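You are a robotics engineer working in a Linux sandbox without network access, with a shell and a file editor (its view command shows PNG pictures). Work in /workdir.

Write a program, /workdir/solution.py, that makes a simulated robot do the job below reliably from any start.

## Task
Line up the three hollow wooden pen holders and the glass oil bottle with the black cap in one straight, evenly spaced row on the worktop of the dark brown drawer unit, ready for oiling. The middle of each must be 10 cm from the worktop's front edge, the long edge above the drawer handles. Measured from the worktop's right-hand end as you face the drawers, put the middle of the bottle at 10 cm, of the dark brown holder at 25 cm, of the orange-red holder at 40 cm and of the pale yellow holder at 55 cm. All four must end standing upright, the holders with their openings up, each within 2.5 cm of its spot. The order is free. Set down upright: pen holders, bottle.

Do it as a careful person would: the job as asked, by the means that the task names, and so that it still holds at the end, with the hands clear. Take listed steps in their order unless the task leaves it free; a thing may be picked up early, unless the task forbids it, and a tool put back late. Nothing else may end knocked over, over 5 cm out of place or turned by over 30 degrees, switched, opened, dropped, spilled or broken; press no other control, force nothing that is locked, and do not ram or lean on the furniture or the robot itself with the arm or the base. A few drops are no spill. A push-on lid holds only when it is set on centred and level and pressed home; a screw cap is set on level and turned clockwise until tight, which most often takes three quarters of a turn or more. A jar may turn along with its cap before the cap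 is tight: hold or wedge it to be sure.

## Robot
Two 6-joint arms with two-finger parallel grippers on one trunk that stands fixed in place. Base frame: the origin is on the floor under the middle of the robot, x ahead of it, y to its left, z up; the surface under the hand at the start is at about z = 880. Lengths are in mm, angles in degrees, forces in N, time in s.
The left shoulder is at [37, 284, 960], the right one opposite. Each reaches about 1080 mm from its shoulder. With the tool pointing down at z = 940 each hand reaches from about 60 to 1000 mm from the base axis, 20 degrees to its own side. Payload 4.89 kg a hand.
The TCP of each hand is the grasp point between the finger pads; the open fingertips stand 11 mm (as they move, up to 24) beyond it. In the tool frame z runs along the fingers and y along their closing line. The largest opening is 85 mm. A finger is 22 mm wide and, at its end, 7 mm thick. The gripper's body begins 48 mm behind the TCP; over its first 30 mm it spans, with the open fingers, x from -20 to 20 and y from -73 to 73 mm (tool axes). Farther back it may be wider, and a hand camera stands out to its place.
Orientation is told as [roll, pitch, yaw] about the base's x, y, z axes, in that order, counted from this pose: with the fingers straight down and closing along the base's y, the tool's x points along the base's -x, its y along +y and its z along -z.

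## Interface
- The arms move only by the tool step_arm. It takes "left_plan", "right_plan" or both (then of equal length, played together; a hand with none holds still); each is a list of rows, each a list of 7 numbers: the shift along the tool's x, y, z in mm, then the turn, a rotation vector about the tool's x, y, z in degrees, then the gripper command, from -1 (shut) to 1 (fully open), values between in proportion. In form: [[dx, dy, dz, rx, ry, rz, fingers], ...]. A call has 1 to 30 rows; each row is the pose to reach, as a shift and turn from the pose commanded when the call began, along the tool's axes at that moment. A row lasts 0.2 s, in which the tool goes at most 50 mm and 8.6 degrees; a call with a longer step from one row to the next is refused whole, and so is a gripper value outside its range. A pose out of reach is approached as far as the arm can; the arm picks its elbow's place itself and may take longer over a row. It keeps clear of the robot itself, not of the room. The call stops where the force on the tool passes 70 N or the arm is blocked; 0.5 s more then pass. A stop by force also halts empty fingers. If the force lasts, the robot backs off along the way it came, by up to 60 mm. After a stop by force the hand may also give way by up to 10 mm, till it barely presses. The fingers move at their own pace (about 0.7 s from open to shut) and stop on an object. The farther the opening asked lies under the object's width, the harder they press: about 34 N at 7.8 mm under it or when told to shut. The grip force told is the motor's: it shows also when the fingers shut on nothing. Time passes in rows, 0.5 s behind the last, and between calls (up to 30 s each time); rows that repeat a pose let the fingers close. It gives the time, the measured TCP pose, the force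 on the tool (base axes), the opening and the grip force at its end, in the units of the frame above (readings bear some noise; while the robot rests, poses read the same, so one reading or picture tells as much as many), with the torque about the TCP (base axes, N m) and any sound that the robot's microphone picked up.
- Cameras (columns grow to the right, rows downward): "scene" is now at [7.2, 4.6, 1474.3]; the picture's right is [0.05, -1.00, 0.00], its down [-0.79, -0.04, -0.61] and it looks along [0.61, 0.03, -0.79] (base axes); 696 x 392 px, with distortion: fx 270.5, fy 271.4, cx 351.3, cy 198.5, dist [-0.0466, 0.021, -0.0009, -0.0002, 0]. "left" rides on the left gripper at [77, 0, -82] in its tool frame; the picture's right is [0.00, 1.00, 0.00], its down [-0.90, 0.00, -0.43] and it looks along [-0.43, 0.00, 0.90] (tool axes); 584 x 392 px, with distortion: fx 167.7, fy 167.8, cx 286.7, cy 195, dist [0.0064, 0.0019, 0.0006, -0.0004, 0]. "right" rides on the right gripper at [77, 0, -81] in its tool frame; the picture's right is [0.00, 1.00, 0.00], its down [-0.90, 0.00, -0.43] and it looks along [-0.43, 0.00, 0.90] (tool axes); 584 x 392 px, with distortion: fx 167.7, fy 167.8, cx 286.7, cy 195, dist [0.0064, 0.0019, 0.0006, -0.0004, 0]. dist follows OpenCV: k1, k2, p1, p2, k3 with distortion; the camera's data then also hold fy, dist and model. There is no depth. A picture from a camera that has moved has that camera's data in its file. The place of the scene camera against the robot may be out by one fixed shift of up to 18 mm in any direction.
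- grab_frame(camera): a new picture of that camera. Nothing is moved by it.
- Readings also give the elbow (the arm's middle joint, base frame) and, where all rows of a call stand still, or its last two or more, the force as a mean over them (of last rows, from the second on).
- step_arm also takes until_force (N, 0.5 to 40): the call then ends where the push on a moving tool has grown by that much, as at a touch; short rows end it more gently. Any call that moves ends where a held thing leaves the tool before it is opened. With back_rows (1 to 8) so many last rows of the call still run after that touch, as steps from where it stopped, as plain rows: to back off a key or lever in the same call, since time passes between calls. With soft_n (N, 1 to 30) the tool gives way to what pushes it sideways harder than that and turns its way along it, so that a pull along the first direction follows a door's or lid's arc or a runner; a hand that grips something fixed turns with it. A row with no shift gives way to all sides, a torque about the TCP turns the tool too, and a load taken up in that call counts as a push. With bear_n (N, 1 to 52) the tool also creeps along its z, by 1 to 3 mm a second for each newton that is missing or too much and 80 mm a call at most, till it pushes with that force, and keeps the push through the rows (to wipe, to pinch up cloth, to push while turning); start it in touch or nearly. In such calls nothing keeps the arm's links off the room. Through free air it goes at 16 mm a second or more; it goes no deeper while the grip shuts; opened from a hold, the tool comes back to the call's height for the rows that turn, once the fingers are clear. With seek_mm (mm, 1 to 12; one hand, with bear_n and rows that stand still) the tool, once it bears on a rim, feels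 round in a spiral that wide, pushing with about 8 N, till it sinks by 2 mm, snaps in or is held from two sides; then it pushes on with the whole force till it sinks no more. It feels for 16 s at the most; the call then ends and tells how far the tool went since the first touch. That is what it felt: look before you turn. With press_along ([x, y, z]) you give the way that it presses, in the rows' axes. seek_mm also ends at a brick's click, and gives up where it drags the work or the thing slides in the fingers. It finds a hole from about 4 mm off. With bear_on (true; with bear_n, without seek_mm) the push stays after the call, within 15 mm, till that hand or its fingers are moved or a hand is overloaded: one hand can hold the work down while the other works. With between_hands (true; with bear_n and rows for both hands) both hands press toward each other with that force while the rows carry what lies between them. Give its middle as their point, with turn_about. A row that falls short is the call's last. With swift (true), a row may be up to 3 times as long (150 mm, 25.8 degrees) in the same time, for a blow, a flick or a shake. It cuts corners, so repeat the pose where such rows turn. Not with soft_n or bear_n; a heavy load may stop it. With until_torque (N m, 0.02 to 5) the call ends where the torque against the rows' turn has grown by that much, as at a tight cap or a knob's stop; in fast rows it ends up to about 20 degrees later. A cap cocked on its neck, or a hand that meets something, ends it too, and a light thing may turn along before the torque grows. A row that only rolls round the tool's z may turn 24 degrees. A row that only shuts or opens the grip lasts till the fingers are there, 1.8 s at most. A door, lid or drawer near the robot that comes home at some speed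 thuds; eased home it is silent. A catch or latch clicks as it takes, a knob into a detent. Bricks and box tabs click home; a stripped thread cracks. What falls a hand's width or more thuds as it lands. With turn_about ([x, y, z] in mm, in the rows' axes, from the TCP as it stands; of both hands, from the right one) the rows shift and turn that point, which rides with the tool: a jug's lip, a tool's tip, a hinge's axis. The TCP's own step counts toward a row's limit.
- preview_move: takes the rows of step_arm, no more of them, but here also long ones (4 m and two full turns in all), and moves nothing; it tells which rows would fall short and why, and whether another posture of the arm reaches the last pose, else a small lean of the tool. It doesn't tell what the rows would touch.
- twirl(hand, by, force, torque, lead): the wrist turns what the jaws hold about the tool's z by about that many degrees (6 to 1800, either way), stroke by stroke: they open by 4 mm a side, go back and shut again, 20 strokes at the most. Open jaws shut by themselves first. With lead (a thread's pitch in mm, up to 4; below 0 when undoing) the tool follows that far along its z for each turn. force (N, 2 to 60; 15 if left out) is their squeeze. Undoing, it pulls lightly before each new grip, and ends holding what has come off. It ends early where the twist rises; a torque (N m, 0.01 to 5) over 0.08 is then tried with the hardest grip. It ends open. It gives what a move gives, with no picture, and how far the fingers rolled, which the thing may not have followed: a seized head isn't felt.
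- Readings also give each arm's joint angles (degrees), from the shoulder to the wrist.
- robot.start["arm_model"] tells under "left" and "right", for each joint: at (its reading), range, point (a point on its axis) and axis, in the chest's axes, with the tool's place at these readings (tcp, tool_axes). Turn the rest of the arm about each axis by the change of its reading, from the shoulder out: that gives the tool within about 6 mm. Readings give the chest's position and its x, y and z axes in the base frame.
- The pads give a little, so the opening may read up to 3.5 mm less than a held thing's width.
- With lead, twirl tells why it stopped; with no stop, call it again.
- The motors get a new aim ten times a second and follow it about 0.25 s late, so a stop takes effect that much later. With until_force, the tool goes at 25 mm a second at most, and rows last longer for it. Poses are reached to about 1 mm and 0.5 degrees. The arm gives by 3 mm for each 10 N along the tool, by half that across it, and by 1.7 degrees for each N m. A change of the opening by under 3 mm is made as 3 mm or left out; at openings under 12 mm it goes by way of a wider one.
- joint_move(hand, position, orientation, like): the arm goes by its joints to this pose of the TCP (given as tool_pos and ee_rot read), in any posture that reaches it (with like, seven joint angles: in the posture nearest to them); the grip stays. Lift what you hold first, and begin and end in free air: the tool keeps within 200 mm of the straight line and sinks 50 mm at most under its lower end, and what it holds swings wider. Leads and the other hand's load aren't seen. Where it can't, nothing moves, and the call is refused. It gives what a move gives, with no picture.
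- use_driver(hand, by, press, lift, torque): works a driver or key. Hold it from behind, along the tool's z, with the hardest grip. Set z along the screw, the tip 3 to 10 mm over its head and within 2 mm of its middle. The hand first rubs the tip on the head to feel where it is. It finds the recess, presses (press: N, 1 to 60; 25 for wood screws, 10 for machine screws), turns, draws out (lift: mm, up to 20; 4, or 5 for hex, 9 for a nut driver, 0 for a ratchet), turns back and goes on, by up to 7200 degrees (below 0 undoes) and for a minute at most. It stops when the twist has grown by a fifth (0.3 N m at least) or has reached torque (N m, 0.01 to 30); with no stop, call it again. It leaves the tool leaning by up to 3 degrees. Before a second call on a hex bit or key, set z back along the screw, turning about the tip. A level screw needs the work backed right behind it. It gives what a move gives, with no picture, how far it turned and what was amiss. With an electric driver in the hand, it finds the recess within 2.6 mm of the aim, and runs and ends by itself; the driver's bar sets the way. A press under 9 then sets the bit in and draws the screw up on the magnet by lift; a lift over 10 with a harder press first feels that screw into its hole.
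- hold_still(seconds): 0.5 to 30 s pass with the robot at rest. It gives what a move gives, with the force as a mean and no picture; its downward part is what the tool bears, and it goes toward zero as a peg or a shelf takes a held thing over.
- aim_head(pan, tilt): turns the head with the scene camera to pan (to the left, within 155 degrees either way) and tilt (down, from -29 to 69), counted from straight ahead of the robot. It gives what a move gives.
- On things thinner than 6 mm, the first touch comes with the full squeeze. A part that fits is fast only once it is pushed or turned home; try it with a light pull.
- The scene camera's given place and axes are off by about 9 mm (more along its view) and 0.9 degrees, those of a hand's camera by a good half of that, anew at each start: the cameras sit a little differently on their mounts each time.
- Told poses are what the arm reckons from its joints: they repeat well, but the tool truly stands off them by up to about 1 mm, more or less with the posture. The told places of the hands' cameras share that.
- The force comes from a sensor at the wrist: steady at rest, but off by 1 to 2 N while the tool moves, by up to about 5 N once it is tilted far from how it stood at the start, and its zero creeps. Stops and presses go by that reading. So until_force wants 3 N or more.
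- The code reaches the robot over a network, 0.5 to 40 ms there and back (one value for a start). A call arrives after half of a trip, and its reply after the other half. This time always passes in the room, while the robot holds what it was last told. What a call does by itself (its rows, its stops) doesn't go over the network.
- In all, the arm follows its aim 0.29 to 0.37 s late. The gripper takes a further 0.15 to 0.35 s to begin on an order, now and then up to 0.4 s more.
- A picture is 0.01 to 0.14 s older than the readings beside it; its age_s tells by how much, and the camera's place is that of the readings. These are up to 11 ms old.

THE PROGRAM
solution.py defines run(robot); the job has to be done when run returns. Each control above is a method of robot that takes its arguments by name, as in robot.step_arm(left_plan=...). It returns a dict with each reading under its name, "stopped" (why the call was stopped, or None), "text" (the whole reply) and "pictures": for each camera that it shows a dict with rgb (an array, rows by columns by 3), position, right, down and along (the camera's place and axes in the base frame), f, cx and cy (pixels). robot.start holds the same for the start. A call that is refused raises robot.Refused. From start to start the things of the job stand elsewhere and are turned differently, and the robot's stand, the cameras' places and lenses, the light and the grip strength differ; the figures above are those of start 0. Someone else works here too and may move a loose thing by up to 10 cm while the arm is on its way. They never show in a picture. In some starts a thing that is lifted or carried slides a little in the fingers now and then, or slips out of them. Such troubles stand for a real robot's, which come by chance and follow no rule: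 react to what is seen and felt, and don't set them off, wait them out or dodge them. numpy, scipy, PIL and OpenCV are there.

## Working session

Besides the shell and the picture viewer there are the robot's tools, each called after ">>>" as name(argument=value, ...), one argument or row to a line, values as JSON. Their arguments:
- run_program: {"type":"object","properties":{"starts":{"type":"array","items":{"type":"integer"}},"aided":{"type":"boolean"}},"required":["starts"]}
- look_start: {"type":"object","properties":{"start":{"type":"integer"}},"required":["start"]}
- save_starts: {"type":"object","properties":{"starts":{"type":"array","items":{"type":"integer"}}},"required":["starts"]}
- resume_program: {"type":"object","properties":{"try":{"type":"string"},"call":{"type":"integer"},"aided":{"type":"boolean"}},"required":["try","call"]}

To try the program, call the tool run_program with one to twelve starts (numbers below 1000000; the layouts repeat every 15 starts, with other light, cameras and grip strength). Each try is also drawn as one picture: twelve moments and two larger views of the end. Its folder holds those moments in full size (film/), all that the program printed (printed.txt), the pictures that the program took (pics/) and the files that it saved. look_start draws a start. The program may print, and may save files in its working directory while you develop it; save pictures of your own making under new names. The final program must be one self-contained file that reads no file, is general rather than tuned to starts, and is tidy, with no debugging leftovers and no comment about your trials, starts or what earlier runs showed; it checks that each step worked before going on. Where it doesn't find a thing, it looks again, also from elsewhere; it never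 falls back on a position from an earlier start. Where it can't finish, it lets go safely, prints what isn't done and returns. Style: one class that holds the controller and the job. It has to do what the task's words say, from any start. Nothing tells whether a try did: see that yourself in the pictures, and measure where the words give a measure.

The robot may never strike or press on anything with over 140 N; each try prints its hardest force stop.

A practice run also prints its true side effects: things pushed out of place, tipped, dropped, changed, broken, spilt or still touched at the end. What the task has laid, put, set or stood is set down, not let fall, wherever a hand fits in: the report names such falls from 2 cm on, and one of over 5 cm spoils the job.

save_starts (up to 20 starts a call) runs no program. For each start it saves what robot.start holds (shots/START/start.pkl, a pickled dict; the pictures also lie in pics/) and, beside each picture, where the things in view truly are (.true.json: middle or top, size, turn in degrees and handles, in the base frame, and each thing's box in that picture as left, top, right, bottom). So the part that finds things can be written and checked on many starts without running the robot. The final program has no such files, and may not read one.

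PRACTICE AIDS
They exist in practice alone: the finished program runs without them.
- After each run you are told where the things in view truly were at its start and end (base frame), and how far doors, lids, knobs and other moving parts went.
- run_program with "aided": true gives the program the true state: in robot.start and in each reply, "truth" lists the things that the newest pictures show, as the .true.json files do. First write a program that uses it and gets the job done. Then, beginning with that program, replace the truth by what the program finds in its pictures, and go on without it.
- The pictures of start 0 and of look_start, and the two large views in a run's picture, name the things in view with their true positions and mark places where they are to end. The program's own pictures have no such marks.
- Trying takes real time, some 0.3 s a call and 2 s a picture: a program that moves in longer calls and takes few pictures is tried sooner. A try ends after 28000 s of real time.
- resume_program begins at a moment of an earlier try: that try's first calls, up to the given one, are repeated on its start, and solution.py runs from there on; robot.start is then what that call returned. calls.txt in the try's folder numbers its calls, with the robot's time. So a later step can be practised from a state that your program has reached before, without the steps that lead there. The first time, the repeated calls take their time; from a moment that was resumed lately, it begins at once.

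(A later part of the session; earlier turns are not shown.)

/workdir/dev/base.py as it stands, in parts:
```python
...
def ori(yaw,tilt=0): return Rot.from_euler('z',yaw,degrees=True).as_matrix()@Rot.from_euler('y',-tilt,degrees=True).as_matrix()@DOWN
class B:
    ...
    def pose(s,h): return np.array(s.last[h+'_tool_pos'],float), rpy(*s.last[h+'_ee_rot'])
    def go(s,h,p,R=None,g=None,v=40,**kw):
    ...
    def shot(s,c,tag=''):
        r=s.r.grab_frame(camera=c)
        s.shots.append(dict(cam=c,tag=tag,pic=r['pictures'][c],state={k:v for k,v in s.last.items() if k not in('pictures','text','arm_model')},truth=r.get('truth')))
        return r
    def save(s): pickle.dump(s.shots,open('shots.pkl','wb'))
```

```bash
cd /workdir; ls -R runs/002_start0 | head -60; head -c 6000 runs/002_start0/printed.txt; cat runs/002_start0/calls.txt
```

```text
runs/002_start0:
calls.txt
film
film.png
pics
printed.txt
shots.pkl
solution.py

runs/002_start0/film:
00_0s.png
01_5s.png
02_5s.png
03_6s.png
04_6s.png
05_12s.png
06_12s.png
07_17s.png
08_17s.png
09_24s.png
10_24s.png
11_24s.png

runs/002_start0/pics:
000_left.json
000_left.png
000_right.json
000_right.png
000_scene.json
000_scene.png
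003_scene.json
003_scene.png
005_scene.json
005_scene.png
007_right.json
007_right.png
009_right.json
009_right.png
011_right.json
011_right.png
014_right.json
014_right.png
017_right.json
017_right.png
021_right.json
021_right.png
023_right.json
023_right.png
025_right.json
025_right.png
[{'name': 'finished maple pen holder', 'centre': [769.0, 54.0, 931.0], 'size': [82.0, 82.0, 102.0], 'yaw': 135.0, 'tilt': 0, 'foot_top_z': [880.0, 982.0]}, {'name': 'far drawer unit worktop', 'top': [846.0, 74.0, 880.0], 'size': [992.0, 560.0], 'yaw': -135.0}, {'name': 'finished cherry pen holder', 'centre': [564.0, -137.0, 931.0], 'size': [82.0, 82.0, 102.0], 'yaw': 135.0, 'tilt': 0, 'foot_top_z': [880.0, 982.0]}, {'name': 'finished walnut pen holder', 'centre': [882.0, 153.0, 931.0], 'size': [82.0, 82.0, 102.0], 'yaw': 135.0, 'tilt': 0, 'foot_top_z': [880.0, 982.0]}, {'name': 'bottle of finishing oil', 'centre': [843.0, -151.0, 959.0], 'size': [60.0, 60.0, 158.0], 'yaw': 62.0, 'tilt': 0, 'foot_top_z': [880.0, 1038.0]}, {'name': 'lid', 'centre': [843.0, -151.0, 1033.0], 'size': [30.0, 30.0, 16.0], 'yaw': 62.0, 'tilt': 0, 'foot_top_z': [1025.0, 1041.0]}]
go left [ 350  420 1250] err [-0.2 -0.5 -0.5] 0.28 None [] t 2.4 F [0.5, -0.4, -0.1] T [0.07, 0.07, -0.03] w 85.1 0.0 q [-27.7, -28.5, 0.0, 94.8, 66.4, 89.8, -27.6]
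t: 2.4
left_tool_pos: [349.8, 419.5, 1249.5]
left_ee_rot: [-0.2, -0.2, 0.0]
left_ft_force: [0.5, -0.4, -0.1]
left_torque: [0.07, 0.07, -0.03]
left_grip_width: 85.1
left_gripper_force: 0.0
left_joint angles: [-27.7, -28.5, 0.0, 94.8, 66.4, 89.8, -27.6]
left_elbow: [-115.9, 320.0, 1334.0]
right_tool_pos: [536.4, -163.2, 1160.1]
right_ee_rot: [0.0, 0.0, 0.0]
right_ft_force: [0.2, -0.3, -0.2]
right_torque: [0.06, 0.03, 0.0]
right_grip_width: 85.1
right_gripper_force: 0.0
right_joint angles: [14.0, 4.4, 0.0, 82.9, 87.3, 90.0, 14.0]
right_elbow: [90.1, -405.1, 1384.0]
left joints allow a turn about the tool's z of: [140.0, -200.0]
chest position: [-0.0, 0.0, 960.1]
chest axes: [[1.0, 0.0001, 0.0], [-0.0001, 1.0, 0.0], [0.0, 0.0, 1.0]]
head pan, tilt: [2.8, 52.6]
dict_keys(['stopped', 'text', 't', 'left_tool_pos', 'left_ee_rot', 'left_ft_force', 'left_torque', 'left_grip_width', 'left_gripper_force', 'left_joint angles', 'left_elbow', 'right_tool_pos', 'right_ee_rot', 'right_ft_force', 'right_torque', 'right_grip_width', 'right_gripper_force', 'right_joint angles', 'right_elbow', "left joints allow a turn about the tool's z of", 'chest position', 'chest axes', 'head pan, tilt', 'truth', 'pictures'])
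go right [ 350 -420 1250] err [-0.4  0.7 -0.5] 0.14 None [] t 4.9 F [0.4, 0.5, 0.0] T [-0.06, 0.07, -0.01] w 85.1 0.2 q [-27.6, -28.5, 0.0, 94.7, 66.3, 89.8, -27.6]
taken
dict_keys(['stopped', 'text', 'taken', 'truth', 'pictures'])
t: 6.0
left_tool_pos: [349.7, 419.4, 1249.9]
left_ee_rot: [0.0, 0.0, 0.0]
left_ft_force: [1.0, -0.3, 0.1]
left_torque: [0.05, 0.13, -0.02]
left_grip_width: 85.1
left_gripper_force: 0.1
left_joint angles: [-27.5, -28.4, 0.0, 94.6, 66.2, 90.0, -27.5]
left_elbow: [-115.9, 320.0, 1334.0]
right_tool_pos: [349.8, -419.5, 1249.7]
right_ee_rot: [0.0, 0.0, 0.0]
right_ft_force: [0.1, 0.2, -0.4]
right_torque: [-0.03, 0.03, 0.0]
right_grip_width: 85.1
right_gripper_force: 0.1
right_joint angles: [-27.4, -28.3, 0.0, 94.6, 66.3, 90.0, -27.4]
right_elbow: [-116.0, -321.0, 1333.9]
chest position: [-0.0, 0.0, 960.1]
chest axes: [[1.0, 0.0, 0.0], [0.0, 1.0, 0.0], [0.0, 0.0, 1.0]]
head pan, tilt: [0.0, 40.1]
dict_keys(['stopped', 'text', 't', 'left_tool_pos', 'left_ee_rot', 'left_ft_force', 'left_torque', 'left_grip_width', 'left_gripper_force', 'left_joint angles', 'left_elbow', 'right_tool_pos', 'right_ee_rot', 'right_ft_force', 'right_torque', 'right_grip_width', 'right_gripper_force', 'right_joint angles', 'right_elbow', 'chest position', 'chest axes', 'head pan, tilt', 'truth', 'pictures']) []
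go right [ 564 -137 1200] err [-0.1 -0.7 -0.1] 0.22 None [] t 8.6 F [-0.3, -0.1, -0.3] T [0.01, -0.06, 0.01] w 85.1 0.1 q [15.9, 10.2, 0.0, 70.4, 80.5, 90.1, 15.9]
go right [ 564 -137 1100] err [ 0.1 -0.3 -0.1] 0.1 None [] t 9.9 F [-0.1, -0.3, 0.1] T [0.06, -0.03, 0.0] w 85.1 0.1 q [15.9, 9.8, 0.0, 85.6, 95.3, 90.0, 15.9]
go right [ 564 -137 1030] err [-0.1  0.   0.4] 0.0 None [] t 11.0 F [-0.1, 0.1, -0.1] T [-0.01, -0.01, 0.0] w 85.1 0.0 q [15.9, 11.4, 0.0, 94.0, 105.4, 90.0, 15.9]
go right [ 641 -137 1030] err [-0.2  0.2  0.1] 0.1 None [] t 12.1 F [0.2, 0.5, 0.1] T [-0.07, 0.03, 0.01] w 85.1 0.1 q [14.0, 20.7, 0.0, 81.9, 102.5, 90.0, 14.0]
go right [ 564 -137 1100] err [ 0.3 -0.1 -0.6] 0.32 None [] t 13.4 F [0.0, 0.1, 0.0] T [-0.01, 0.01, -0.01] w 85.1 0.0 q [15.9, 9.6, 0.0, 86.0, 95.9, 90.0, 15.9]
go right [ 480 -137 1050] err [-0.2 -0.1  0.4] 0.28 None [] t 15.3 F [2.1, -0.7, 0.2] T [0.06, 0.29, 0.15] w 85.1 0.2 q [27.6, -5.8, 0.0, 131.2, 166.8, 108.9, 20.4]
go right [ 480 -137 1050] err [0.1 0.1 0. ] 0.36 None [] t 17.3 F [0.2, 0.0, 0.1] T [0.01, 0.03, 0.0] w 85.1 0.1 q [18.8, 0.9, 0.0, 102.8, 104.0, 90.3, 18.8]
go right [ 700 -151 1100] err [ 0.5 -0.5 -1. ] 0.41 None [] t 19.2 F [0.9, -0.6, 0.3] T [0.06, 0.11, 0.09] w 85.1 0.0 q [14.1, 14.5, 0.0, 91.8, 135.2, 97.0, 12.4]
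go right [ 780 -151 1060] err [-0.7 -0.3  0.1] 0.18 None [] t 20.5 F [1.6, -0.7, 0.2] T [0.04, 0.18, 0.17] w 85.1 0.0 q [13.5, 24.8, 0.0, 93.3, 162.3, 99.7, 9.7]
go right [ 790 -151 1060] err [ 0.9  0.2 -0.2] 0.34 None [] t 22.0 F [1.0, -0.8, 0.5] T [0.1, 0.16, 0.07] w 85.1 0.0 q [11.5, 29.5, 0.0, 71.9, 121.3, 93.9, 10.8]
go right [ 600 -151 1200] err [-0.2  0.3  1. ] 0.3 None [] t 23.9 F [0.1, -0.1, -0.3] T [0.04, 0.01, 0.0] w 85.1 0.0 q [13.7, 13.9, 0.0, 65.8, 79.9, 90.2, 13.6]
{'stopped': None, 'text': 'right hand would fall short: row 1 (row 1: joint 3 at its end (1 is at the shoulder); short by 316.0 mm and 0.0 degrees; no clear posture reaches the last pose from here)', 'right hand would fall short': 'row 1 (row 1: joint 3 at its end (1 is at the shoulder); short by 316.0 mm and 0.0 degrees; no clear posture reaches the last pose from here)', 'truth': [{'name': 'finished maple pen holder', 'centre': [769.0, 54.0, 931.0], 'size': [82.0, 82.0, 102.0], 'yaw': 135.0, 'tilt': 0, 'foot_top_z': [880.0, 982.0]}, {'name': 'far drawer unit worktop', 'top': [846.0, 74.0, 880.0], 'size': [992.0, 560.0], 'yaw': -135.0}1 2.4 s step_arm
2 4.9 s step_arm
3 4.9 s grab_frame
4 6.0 s aim_head
5 6.0 s grab_frame
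6 8.6 s step_arm
7 8.6 s grab_frame
8 9.9 s step_arm
9 9.9 s grab_frame
10 11.0 s step_arm
11 11.0 s grab_frame
12 12.1 s step_arm
13 12.1 s grab_frame
14 13.4 s step_arm
15 15.3 s step_arm
16 15.3 s grab_frame
17 17.3 s step_arm
18 19.2 s step_arm
19 19.2 s grab_frame
20 20.5 s step_arm
21 20.5 s grab_frame
22 22.0 s step_arm
23 22.0 s grab_frame
24 23.9 s step_arm
25 23.9 s preview_move
```

View /workdir/runs/002_start0/film.png

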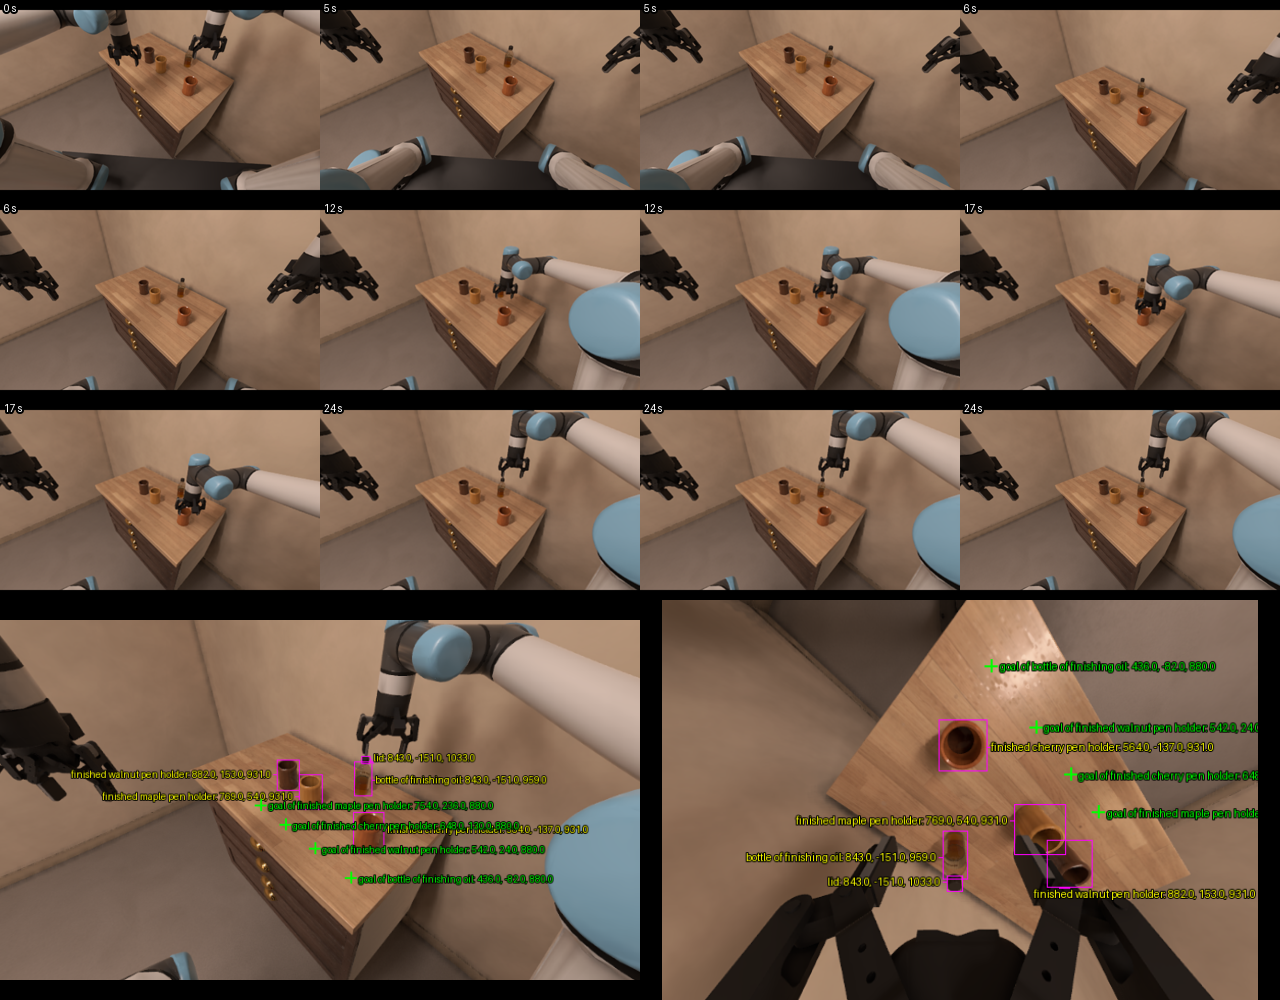

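```bash
cd /workdir; cat > dev/m2.py <<'E'
import cv2,sys,numpy as np
out=sys.argv[1]; cols=int(sys.argv[2]); sc=float(sys.argv[3])
ims=[]
for f in sys.argv[4:]:
    im=cv2.imread(f); im=cv2.resize(im,None,fx=sc,fy=sc,interpolation=cv2.INTER_CUBIC)
    cv2.putText(im,'/'.join(f.split('/')[-3::2]),(5,15),0,0.45,(0,255,0),1); ims.append(im)
H=max(i.shape[0] for i in ims); W=max(i.shape[1] for i in ims)
ims=[np.pad(i,((0,H-i.shape[0]),(0,W-i.shape[1]),(0,0))) for i in ims]
while len(ims)%cols: ims.append(np.zeros_like(ims[0]))
cv2.imwrite(out,np.vstack([np.hstack(ims[r:r+cols]) for r in range(0,len(ims),cols)]))
E
P=runs/002_start0/pics; python3 dev/m2.py dev/a.png 2 1.3 $P/009_right.png $P/011_right.png $P/014_right.png $P/017_right.png; python3 dev/m2.py dev/b.png 2 1.3 $P/021_right.png $P/023_right.png $P/025_right.png $P/007_right.png; ls $P; python3 -c "
import pickle
for s in pickle.load(open('runs/002_start0/shots.pkl','rb')): print(s['cam'],s['tag'],s['pic']['position'],s['pic']['age_s'])"
```

```text
000_left.json
000_left.png
000_right.json
000_right.png
000_scene.json
000_scene.png
003_scene.json
003_scene.png
005_scene.json
005_scene.png
007_right.json
007_right.png
009_right.json
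009_right.png
011_right.json
011_right.png
014_right.json
014_right.png
017_right.json
017_right.png
021_right.json
021_right.png
023_right.json
023_right.png
025_right.json
025_right.png
scene clear [   7.1    4.6 1474.3] 0.041
scene clear2 [2.2600e+01 1.0000e-01 1.4964e+03] 0.022
right above [ 487.3 -136.9 1281.7] 0.027
right above [ 487.3 -136.9 1181.7] 0.039
right above [ 486.9 -136.6 1111.8] 0.037
right above [ 564.2 -136.3 1111.8] 0.024
right side [ 367.5 -137.1 1054.3] 0.048
right bottle [ 593.  -150.9 1132.1] 0.048
right bottle [ 667.4 -150.6 1063.4] 0.046
right bottle [ 690.5 -150.5 1110. ] 0.024
```

View /workdir/dev/a.png

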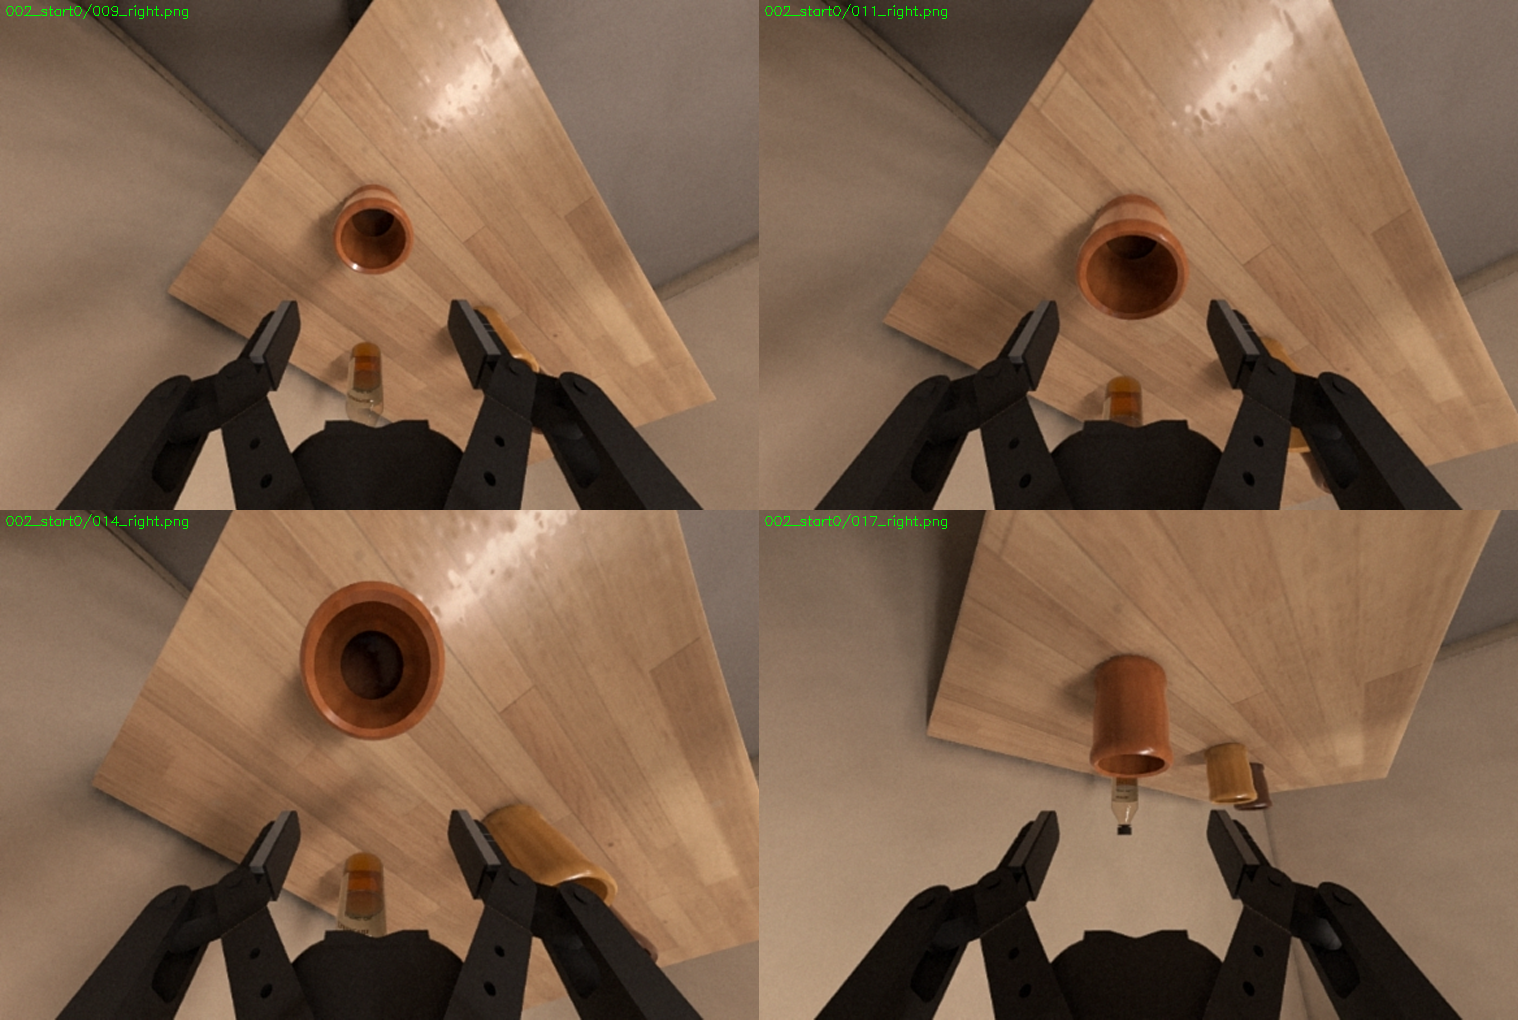

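View /workdir/dev/b.png

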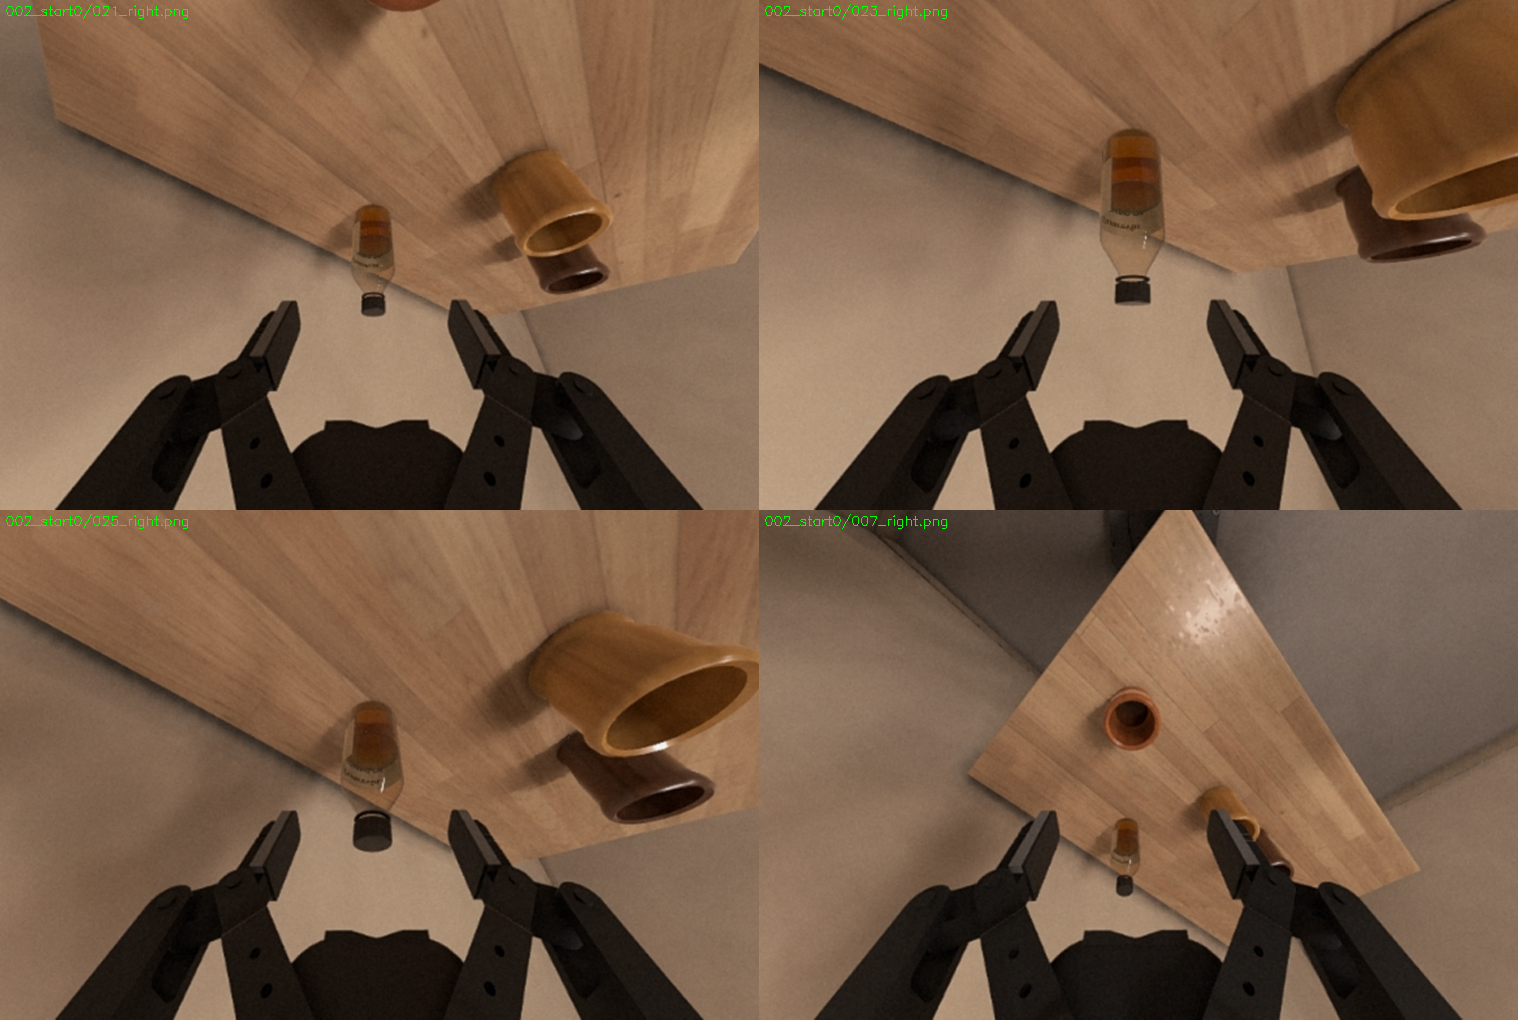

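```bash
cd /workdir; cat > dev/cam.py <<'E'
import numpy as np, cv2, pickle
def proj(p,X):
    R=np.array([p['right'],p['down'],p['along']]); c=(np.asarray(X,float)-p['position'])@R.T
    x=c[...,0]/c[...,2]; y=c[...,1]/c[...,2]; k1,k2,p1,p2,k3=p['dist']; r2=x*x+y*y
    s=1+k1*r2+k2*r2*r2+k3*r2**3
    xd=x*s+2*p1*x*y+p2*(r2+2*x*x); yd=y*s+p1*(r2+2*y*y)+2*p2*x*y
    return np.stack([p['f']*xd+p['cx'],p['fy']*yd+p['cy']],-1)
def warp(p,X):
    uv=proj(p,X).astype(np.float32)
    return cv2.remap(p['rgb'],uv[...,0],uv[...,1],cv2.INTER_CUBIC)
E
cat > dev/prof.py <<'E'
from cam import *
S=pickle.load(open('../runs/002_start0/shots.pkl','rb'))
out=[]
for i,c in [(6,(564,-137)),(8,(843,-151)),(9,(843,-151))]:
    p=S[i]['pic']; d=np.array(c)-p['position'][:2]; d/=np.linalg.norm(d); e=np.array([d[1],-d[0],0])
    u,z=np.meshgrid(np.arange(-60,60,.25),np.arange(1060,860,-.25))
    X=np.array([*c,0])+u[...,None]*e+z[...,None]*[0,0,1]
    im=warp(p,X).copy()
    for zz in range(880,1060,20):
        cv2.line(im,(0,(1060-zz)*4),(40,(1060-zz)*4),(0,255,0),1); cv2.putText(im,str(zz-880),(0,(1060-zz)*4-2),0,.4,(0,255,0))
    for uu in range(-50,60,10): cv2.line(im,((uu+60)*4,0),((uu+60)*4,800),(0,255,255) if uu else (255,0,0),1) if uu in(-40,-30,0,30,40) else None
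    out.append(im)
cv2.imwrite('a.png',np.hstack(out)[:,:,::-1])
p=S[5]['pic']; u,v=np.meshgrid(np.arange(-60,60,.2),np.arange(-60,60,.2))
im=warp(p,np.stack([564+u,-137+v,982+0*u],-1)).copy()
for r in (30,41): cv2.circle(im,(300,300),r*5,(0,255,0),1)
cv2.imwrite('b.png',im[:,:,::-1])
E
cd dev; python3 prof.py
```

```text
(no output)
```

View /workdir/dev/a.png

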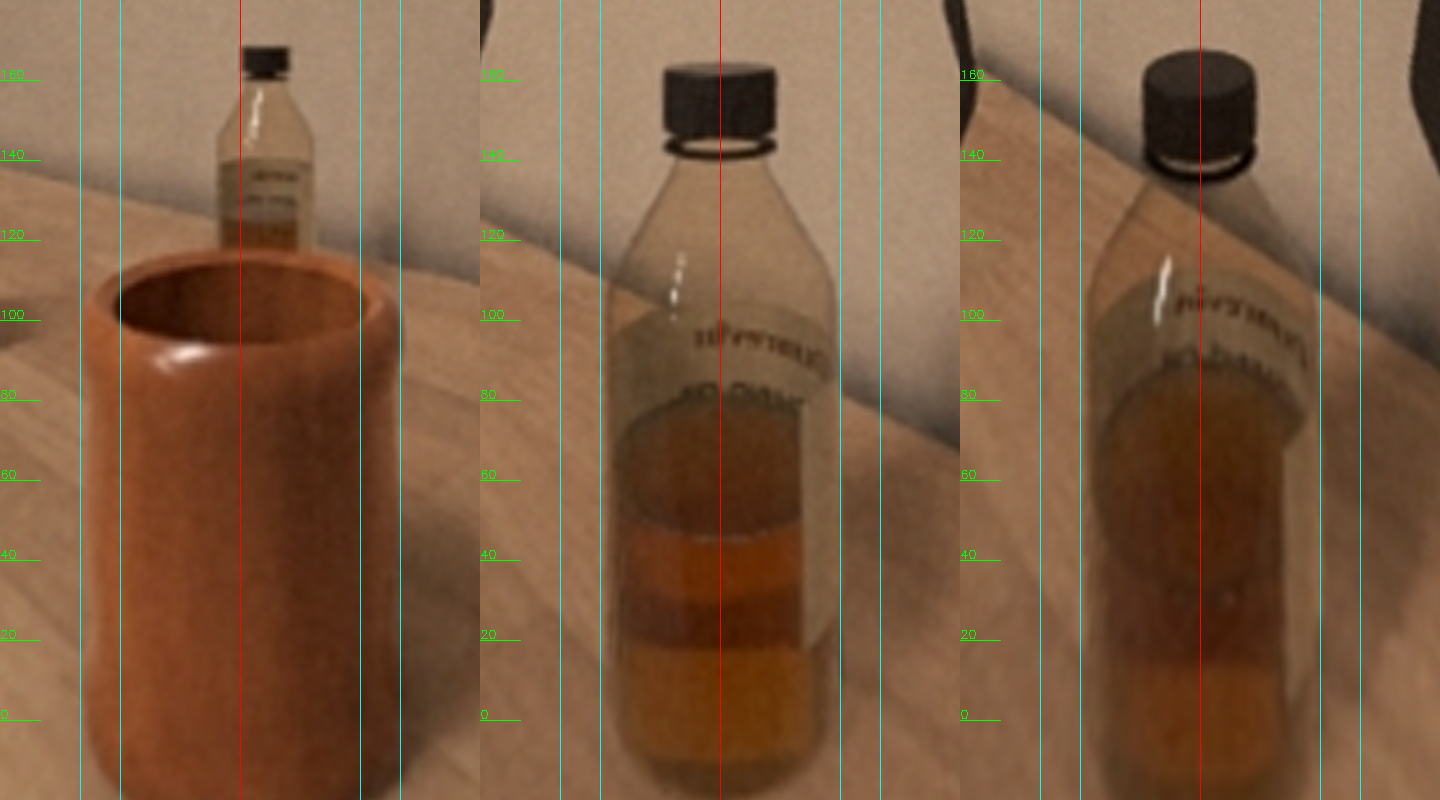

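View /workdir/dev/b.png

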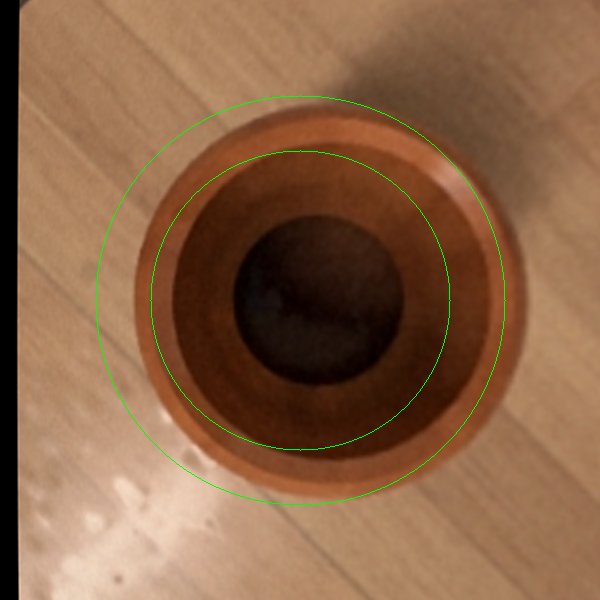

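```bash
cd /workdir; cat dev/base.py > solution.py; cat >> solution.py <<'E'
def tr(b,key):
    for t in b.last['truth']:
        if key in t['name']: return t
def show(b,*keys):
    for k in keys:
        t=tr(b,k); print('   ',k,t and (t['centre'],t['tilt'],t['yaw']))
def gr(w): return w/42.5-1
def run(robot):
    b=B(robot)
    b.go('left',[350,420,1250],ori(0))
    b.shot('scene'); b.shot('right')
    for tilt,depth in [(0,8),(15,8),(25,6),(35,4),(45,2)]:
        print('=== tilt',tilt)
        b.go('right',[564,-137,1080],ori(0,tilt),g=gr(44)); b.shot('right')
        c=np.array(tr(b,'cherry')['centre'])
        th=np.radians(tilt)
        # centre the part of the pad that is under the rim
        front=24*np.sin(th)+11*np.cos(th); back=-(depth*np.tan(th)+11/np.cos(th))
        p=c+[-(front+back)/2,-35,51-depth]
        b.go('right',p+[0,0,50],ori(0,tilt)); b.shot('right')
        b.go('right',p,ori(0,tilt),v=5,until_force=5); show(b,'cherry'); b.shot('right')
        b.go('right',p,ori(0,tilt),g=-1); show(b,'cherry'); print(robot.hold_still(seconds=.5)['right_ft_force'])
        b.go('right',p+[0,0,18],ori(0,tilt),v=10); show(b,'cherry'); print(robot.hold_still(seconds=.5)['right_ft_force']); b.shot('right'); b.shot('scene')
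        b.go('right',p+[-60,40,18],ori(20,tilt),v=20); show(b,'cherry')
        b.go('right',p+[0,0,18],ori(0,tilt),v=20); show(b,'cherry')
        b.go('right',p+[0,0,-6],ori(0,tilt),v=2,until_force=4); show(b,'cherry')
        b.go('right',b.pose('right')[0],g=gr(44)); show(b,'cherry')
        b.go('right',p+[0,0,60],ori(0,tilt),v=20); show(b,'cherry')
    b.go('right',[564,-137,1150],ori(0,30))
    for tilt in [30,45]:
        print('=== bottle',tilt)
        b.go('right',[780,-151,1110],ori(0,tilt),g=gr(70)); b.shot('right')
        c=np.array(tr(b,'lid')['centre']); th=np.radians(tilt)
        p=c-6*np.array([np.sin(th),0,-np.cos(th)])
        b.go('right',p+[0,0,40],ori(0,tilt)); b.shot('right')
        b.go('right',p,ori(0,tilt),v=5,until_force=5); show(b,'bottle','lid'); b.shot('right')
        b.go('right',p,ori(0,tilt),g=-1); show(b,'bottle','lid'); print(robot.hold_still(seconds=.5)['right_ft_force'])
        b.go('right',p+[0,0,15],ori(0,tilt),v=10); show(b,'bottle','lid'); print(robot.hold_still(seconds=.5)['right_ft_force']); b.shot('right'); b.shot('scene')
        p=p+[-50,20,0]
        b.go('right',p+[0,0,15],ori(0,tilt),v=20); show(b,'bottle','lid')
        b.go('right',p+[0,0,-6],ori(0,tilt),v=2,until_force=4); show(b,'bottle','lid')
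        b.go('right',b.pose('right')[0],g=gr(70)); show(b,'bottle','lid')
        b.go('right',p+[0,0,60],ori(0,tilt),v=20); show(b,'bottle','lid')
    b.save()
E
```

```text
(no output)
```

>>> run_program(
  starts=[0],
  aided=true,
)

```text
start 0: the program ran to its end; ended at 130 s after 121 calls; force stops 0; side effects: none; picture: runs/003_start0/film.png
truly, at the start (base frame, mm): finished maple pen holder middle [769.0, 54.0, 931.0], turned 135.0 degrees; far drawer unit worktop top [846.0, 74.0, 880.0], turned -135.0 degrees; finished cherry pen holder middle [564.0, -137.0, 931.0], turned 135.0 degrees; finished walnut pen holder middle [882.0, 153.0, 931.0], turned 135.0 degrees; bottle of finishing oil middle [843.0, -151.0, 959.0], turned 62.0 degrees; lid middle [843.0, -151.0, 1033.0], turned 62.0 degrees
truly, at the end (base frame, mm): finished maple pen holder middle [769.0, 54.0, 931.0], turned 135.0 degrees; far drawer unit worktop top [846.0, 74.0, 880.0], turned -135.0 degrees; finished cherry pen holder middle [568.0, -147.0, 931.0], turned 126.0 degrees; finished walnut pen holder middle [882.0, 153.0, 931.0], turned 135.0 degrees; bottle of finishing oil middle [742.0, -112.0, 959.0], turned 62.0 degrees; lid middle [742.0, -112.0, 1033.0], turned 62.0 degrees; top far drawer unit drawer middle [798.0, 121.0, 752.0], slid to 0.0 (shut 0.0, open 445.0)
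truly, parts that move: top far drawer unit drawer slides from 0 (shut) to 445 (open) mm: 0 at the start, 0 to 0 on the way, 0 at the end
] T [0.07, 0.18, 0.07] w 70.3 0.0 q [13.8, 26.4, 0.0, 75.7, 131.5, 96.6, 11.9]
    bottle ([794.0, -132.0, 959.0], 0, 62.0)
    lid ([794.0, -132.0, 1033.0], 0, 62.0)
=== bottle 45
go right [ 780 -151 1110] err [ 0.  -0.4  0.1] 0.49 None [] t 114.2 F [1.9, -0.7, -0.1] T [0.06, 0.23, 0.15] w 70.3 0.1 q [13.5, 22.0, 0.0, 89.1, 155.0, 99.6, 10.0]
go right [ 790. -132. 1077.] err [-0.4  0.1 -0. ] 0.49 None [] t 115.1 F [1.8, -1.0, 0.3] T [0.09, 0.25, 0.17] w 70.3 0.0 q [15.1, 26.0, 0.0, 88.8, 159.1, 100.8, 10.4]
go right [ 790. -132. 1037.] err [-0.2  0.3 -0.1] 0.36 None [] t 117.4 F [1.9, -0.8, 0.3] T [0.06, 0.26, 0.18] w 70.3 0.1 q [14.9, 28.3, 0.0, 91.4, 163.5, 100.3, 10.7]
    bottle ([794.0, -132.0, 959.0], 0, 62.0)
    lid ([794.0, -132.0, 1033.0], 0, 62.0)
go right [ 790. -132. 1037.] err [ 0.7 -0.2 -0. ] 0.28 None [] t 119.0 F [1.7, -0.6, 0.8] T [0.06, 0.27, 0.19] w 29.2 33.7 q [14.9, 28.4, 0.0, 91.5, 164.2, 100.3, 10.6]
    bottle ([794.0, -132.0, 959.0], 0, 62.0)
    lid ([794.0, -132.0, 1034.0], 0, 62.0)
[1.6, -0.6, 0.6]
go right [ 790. -132. 1052.] err [-0.7 -0.4  0.1] 0.4 None [] t 121.1 F [2.0, -1.0, -2.5] T [0.08, 0.24, 0.17] w 29.2 33.8 q [15.0, 27.4, 0.0, 90.6, 162.1, 100.8, 11.1]
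    bottle ([792.0, -132.0, 974.0], 0, 62.0)
    lid ([792.0, -132.0, 1049.0], 0, 62.0)
[1.8, -1.2, -2.4]
go right [ 740. -112. 1052.] err [0.6 0.4 0.1] 0.29 None [] t 123.5 F [1.9, -1.2, -2.2] T [0.12, 0.3, 0.19] w 29.2 33.4 q [18.2, 23.3, 0.0, 96.6, 163.2, 102.9, 13.0]
    bottle ([743.0, -112.0, 974.0], 0, 62.0)
    lid ([744.0, -112.0, 1049.0], 0, 62.0)
go right [ 740. -112. 1031.] err [ 0.  -0.1  6. ] 0.29 stopped in row 11 (right hand): the force on the tool changed by as much as was asked; the commanded pose now lies on the row's line, as far along as the tool got [] t 126.2 F [1.8, -0.9, -1.6] T [0.08, 0.24, 0.17] w 29.2 33.4 q [18.2, 24.2, 0.0, 97.7, 165.2, 102.9, 13.0]
    bottle ([743.0, -112.0, 959.0], 0, 62.0)
    lid ([743.0, -112.0, 1034.0], 0, 62.0)
go right [ 740. -112. 1037.] err [ 0.  -0.1  0.4] 0.41 None [] t 128.4 F [1.9, -1.2, 0.8] T [0.09, 0.32, 0.2] w 70.7 0.1 q [18.2, 24.3, 0.0, 97.8, 165.8, 102.9, 12.9]
    bottle ([742.0, -112.0, 959.0], 0, 62.0)
    lid ([742.0, -112.0, 1033.0], 0, 62.0)
go right [ 740. -112. 1097.] err [ 0.4 -0.1 -0. ] 0.25 None [] t 129.7 F [2.4, -0.9, 0.6] T [0.06, 0.35, 0.14] w 70.7 0.0 q [18.2, 20.5, 0.0, 93.5, 157.7, 102.9, 13.0]
    bottle ([742.0, -112.0, 959.0], 0, 62.0)
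    lid ([742.0, -112.0, 1033.0], 0, 62.0)
```

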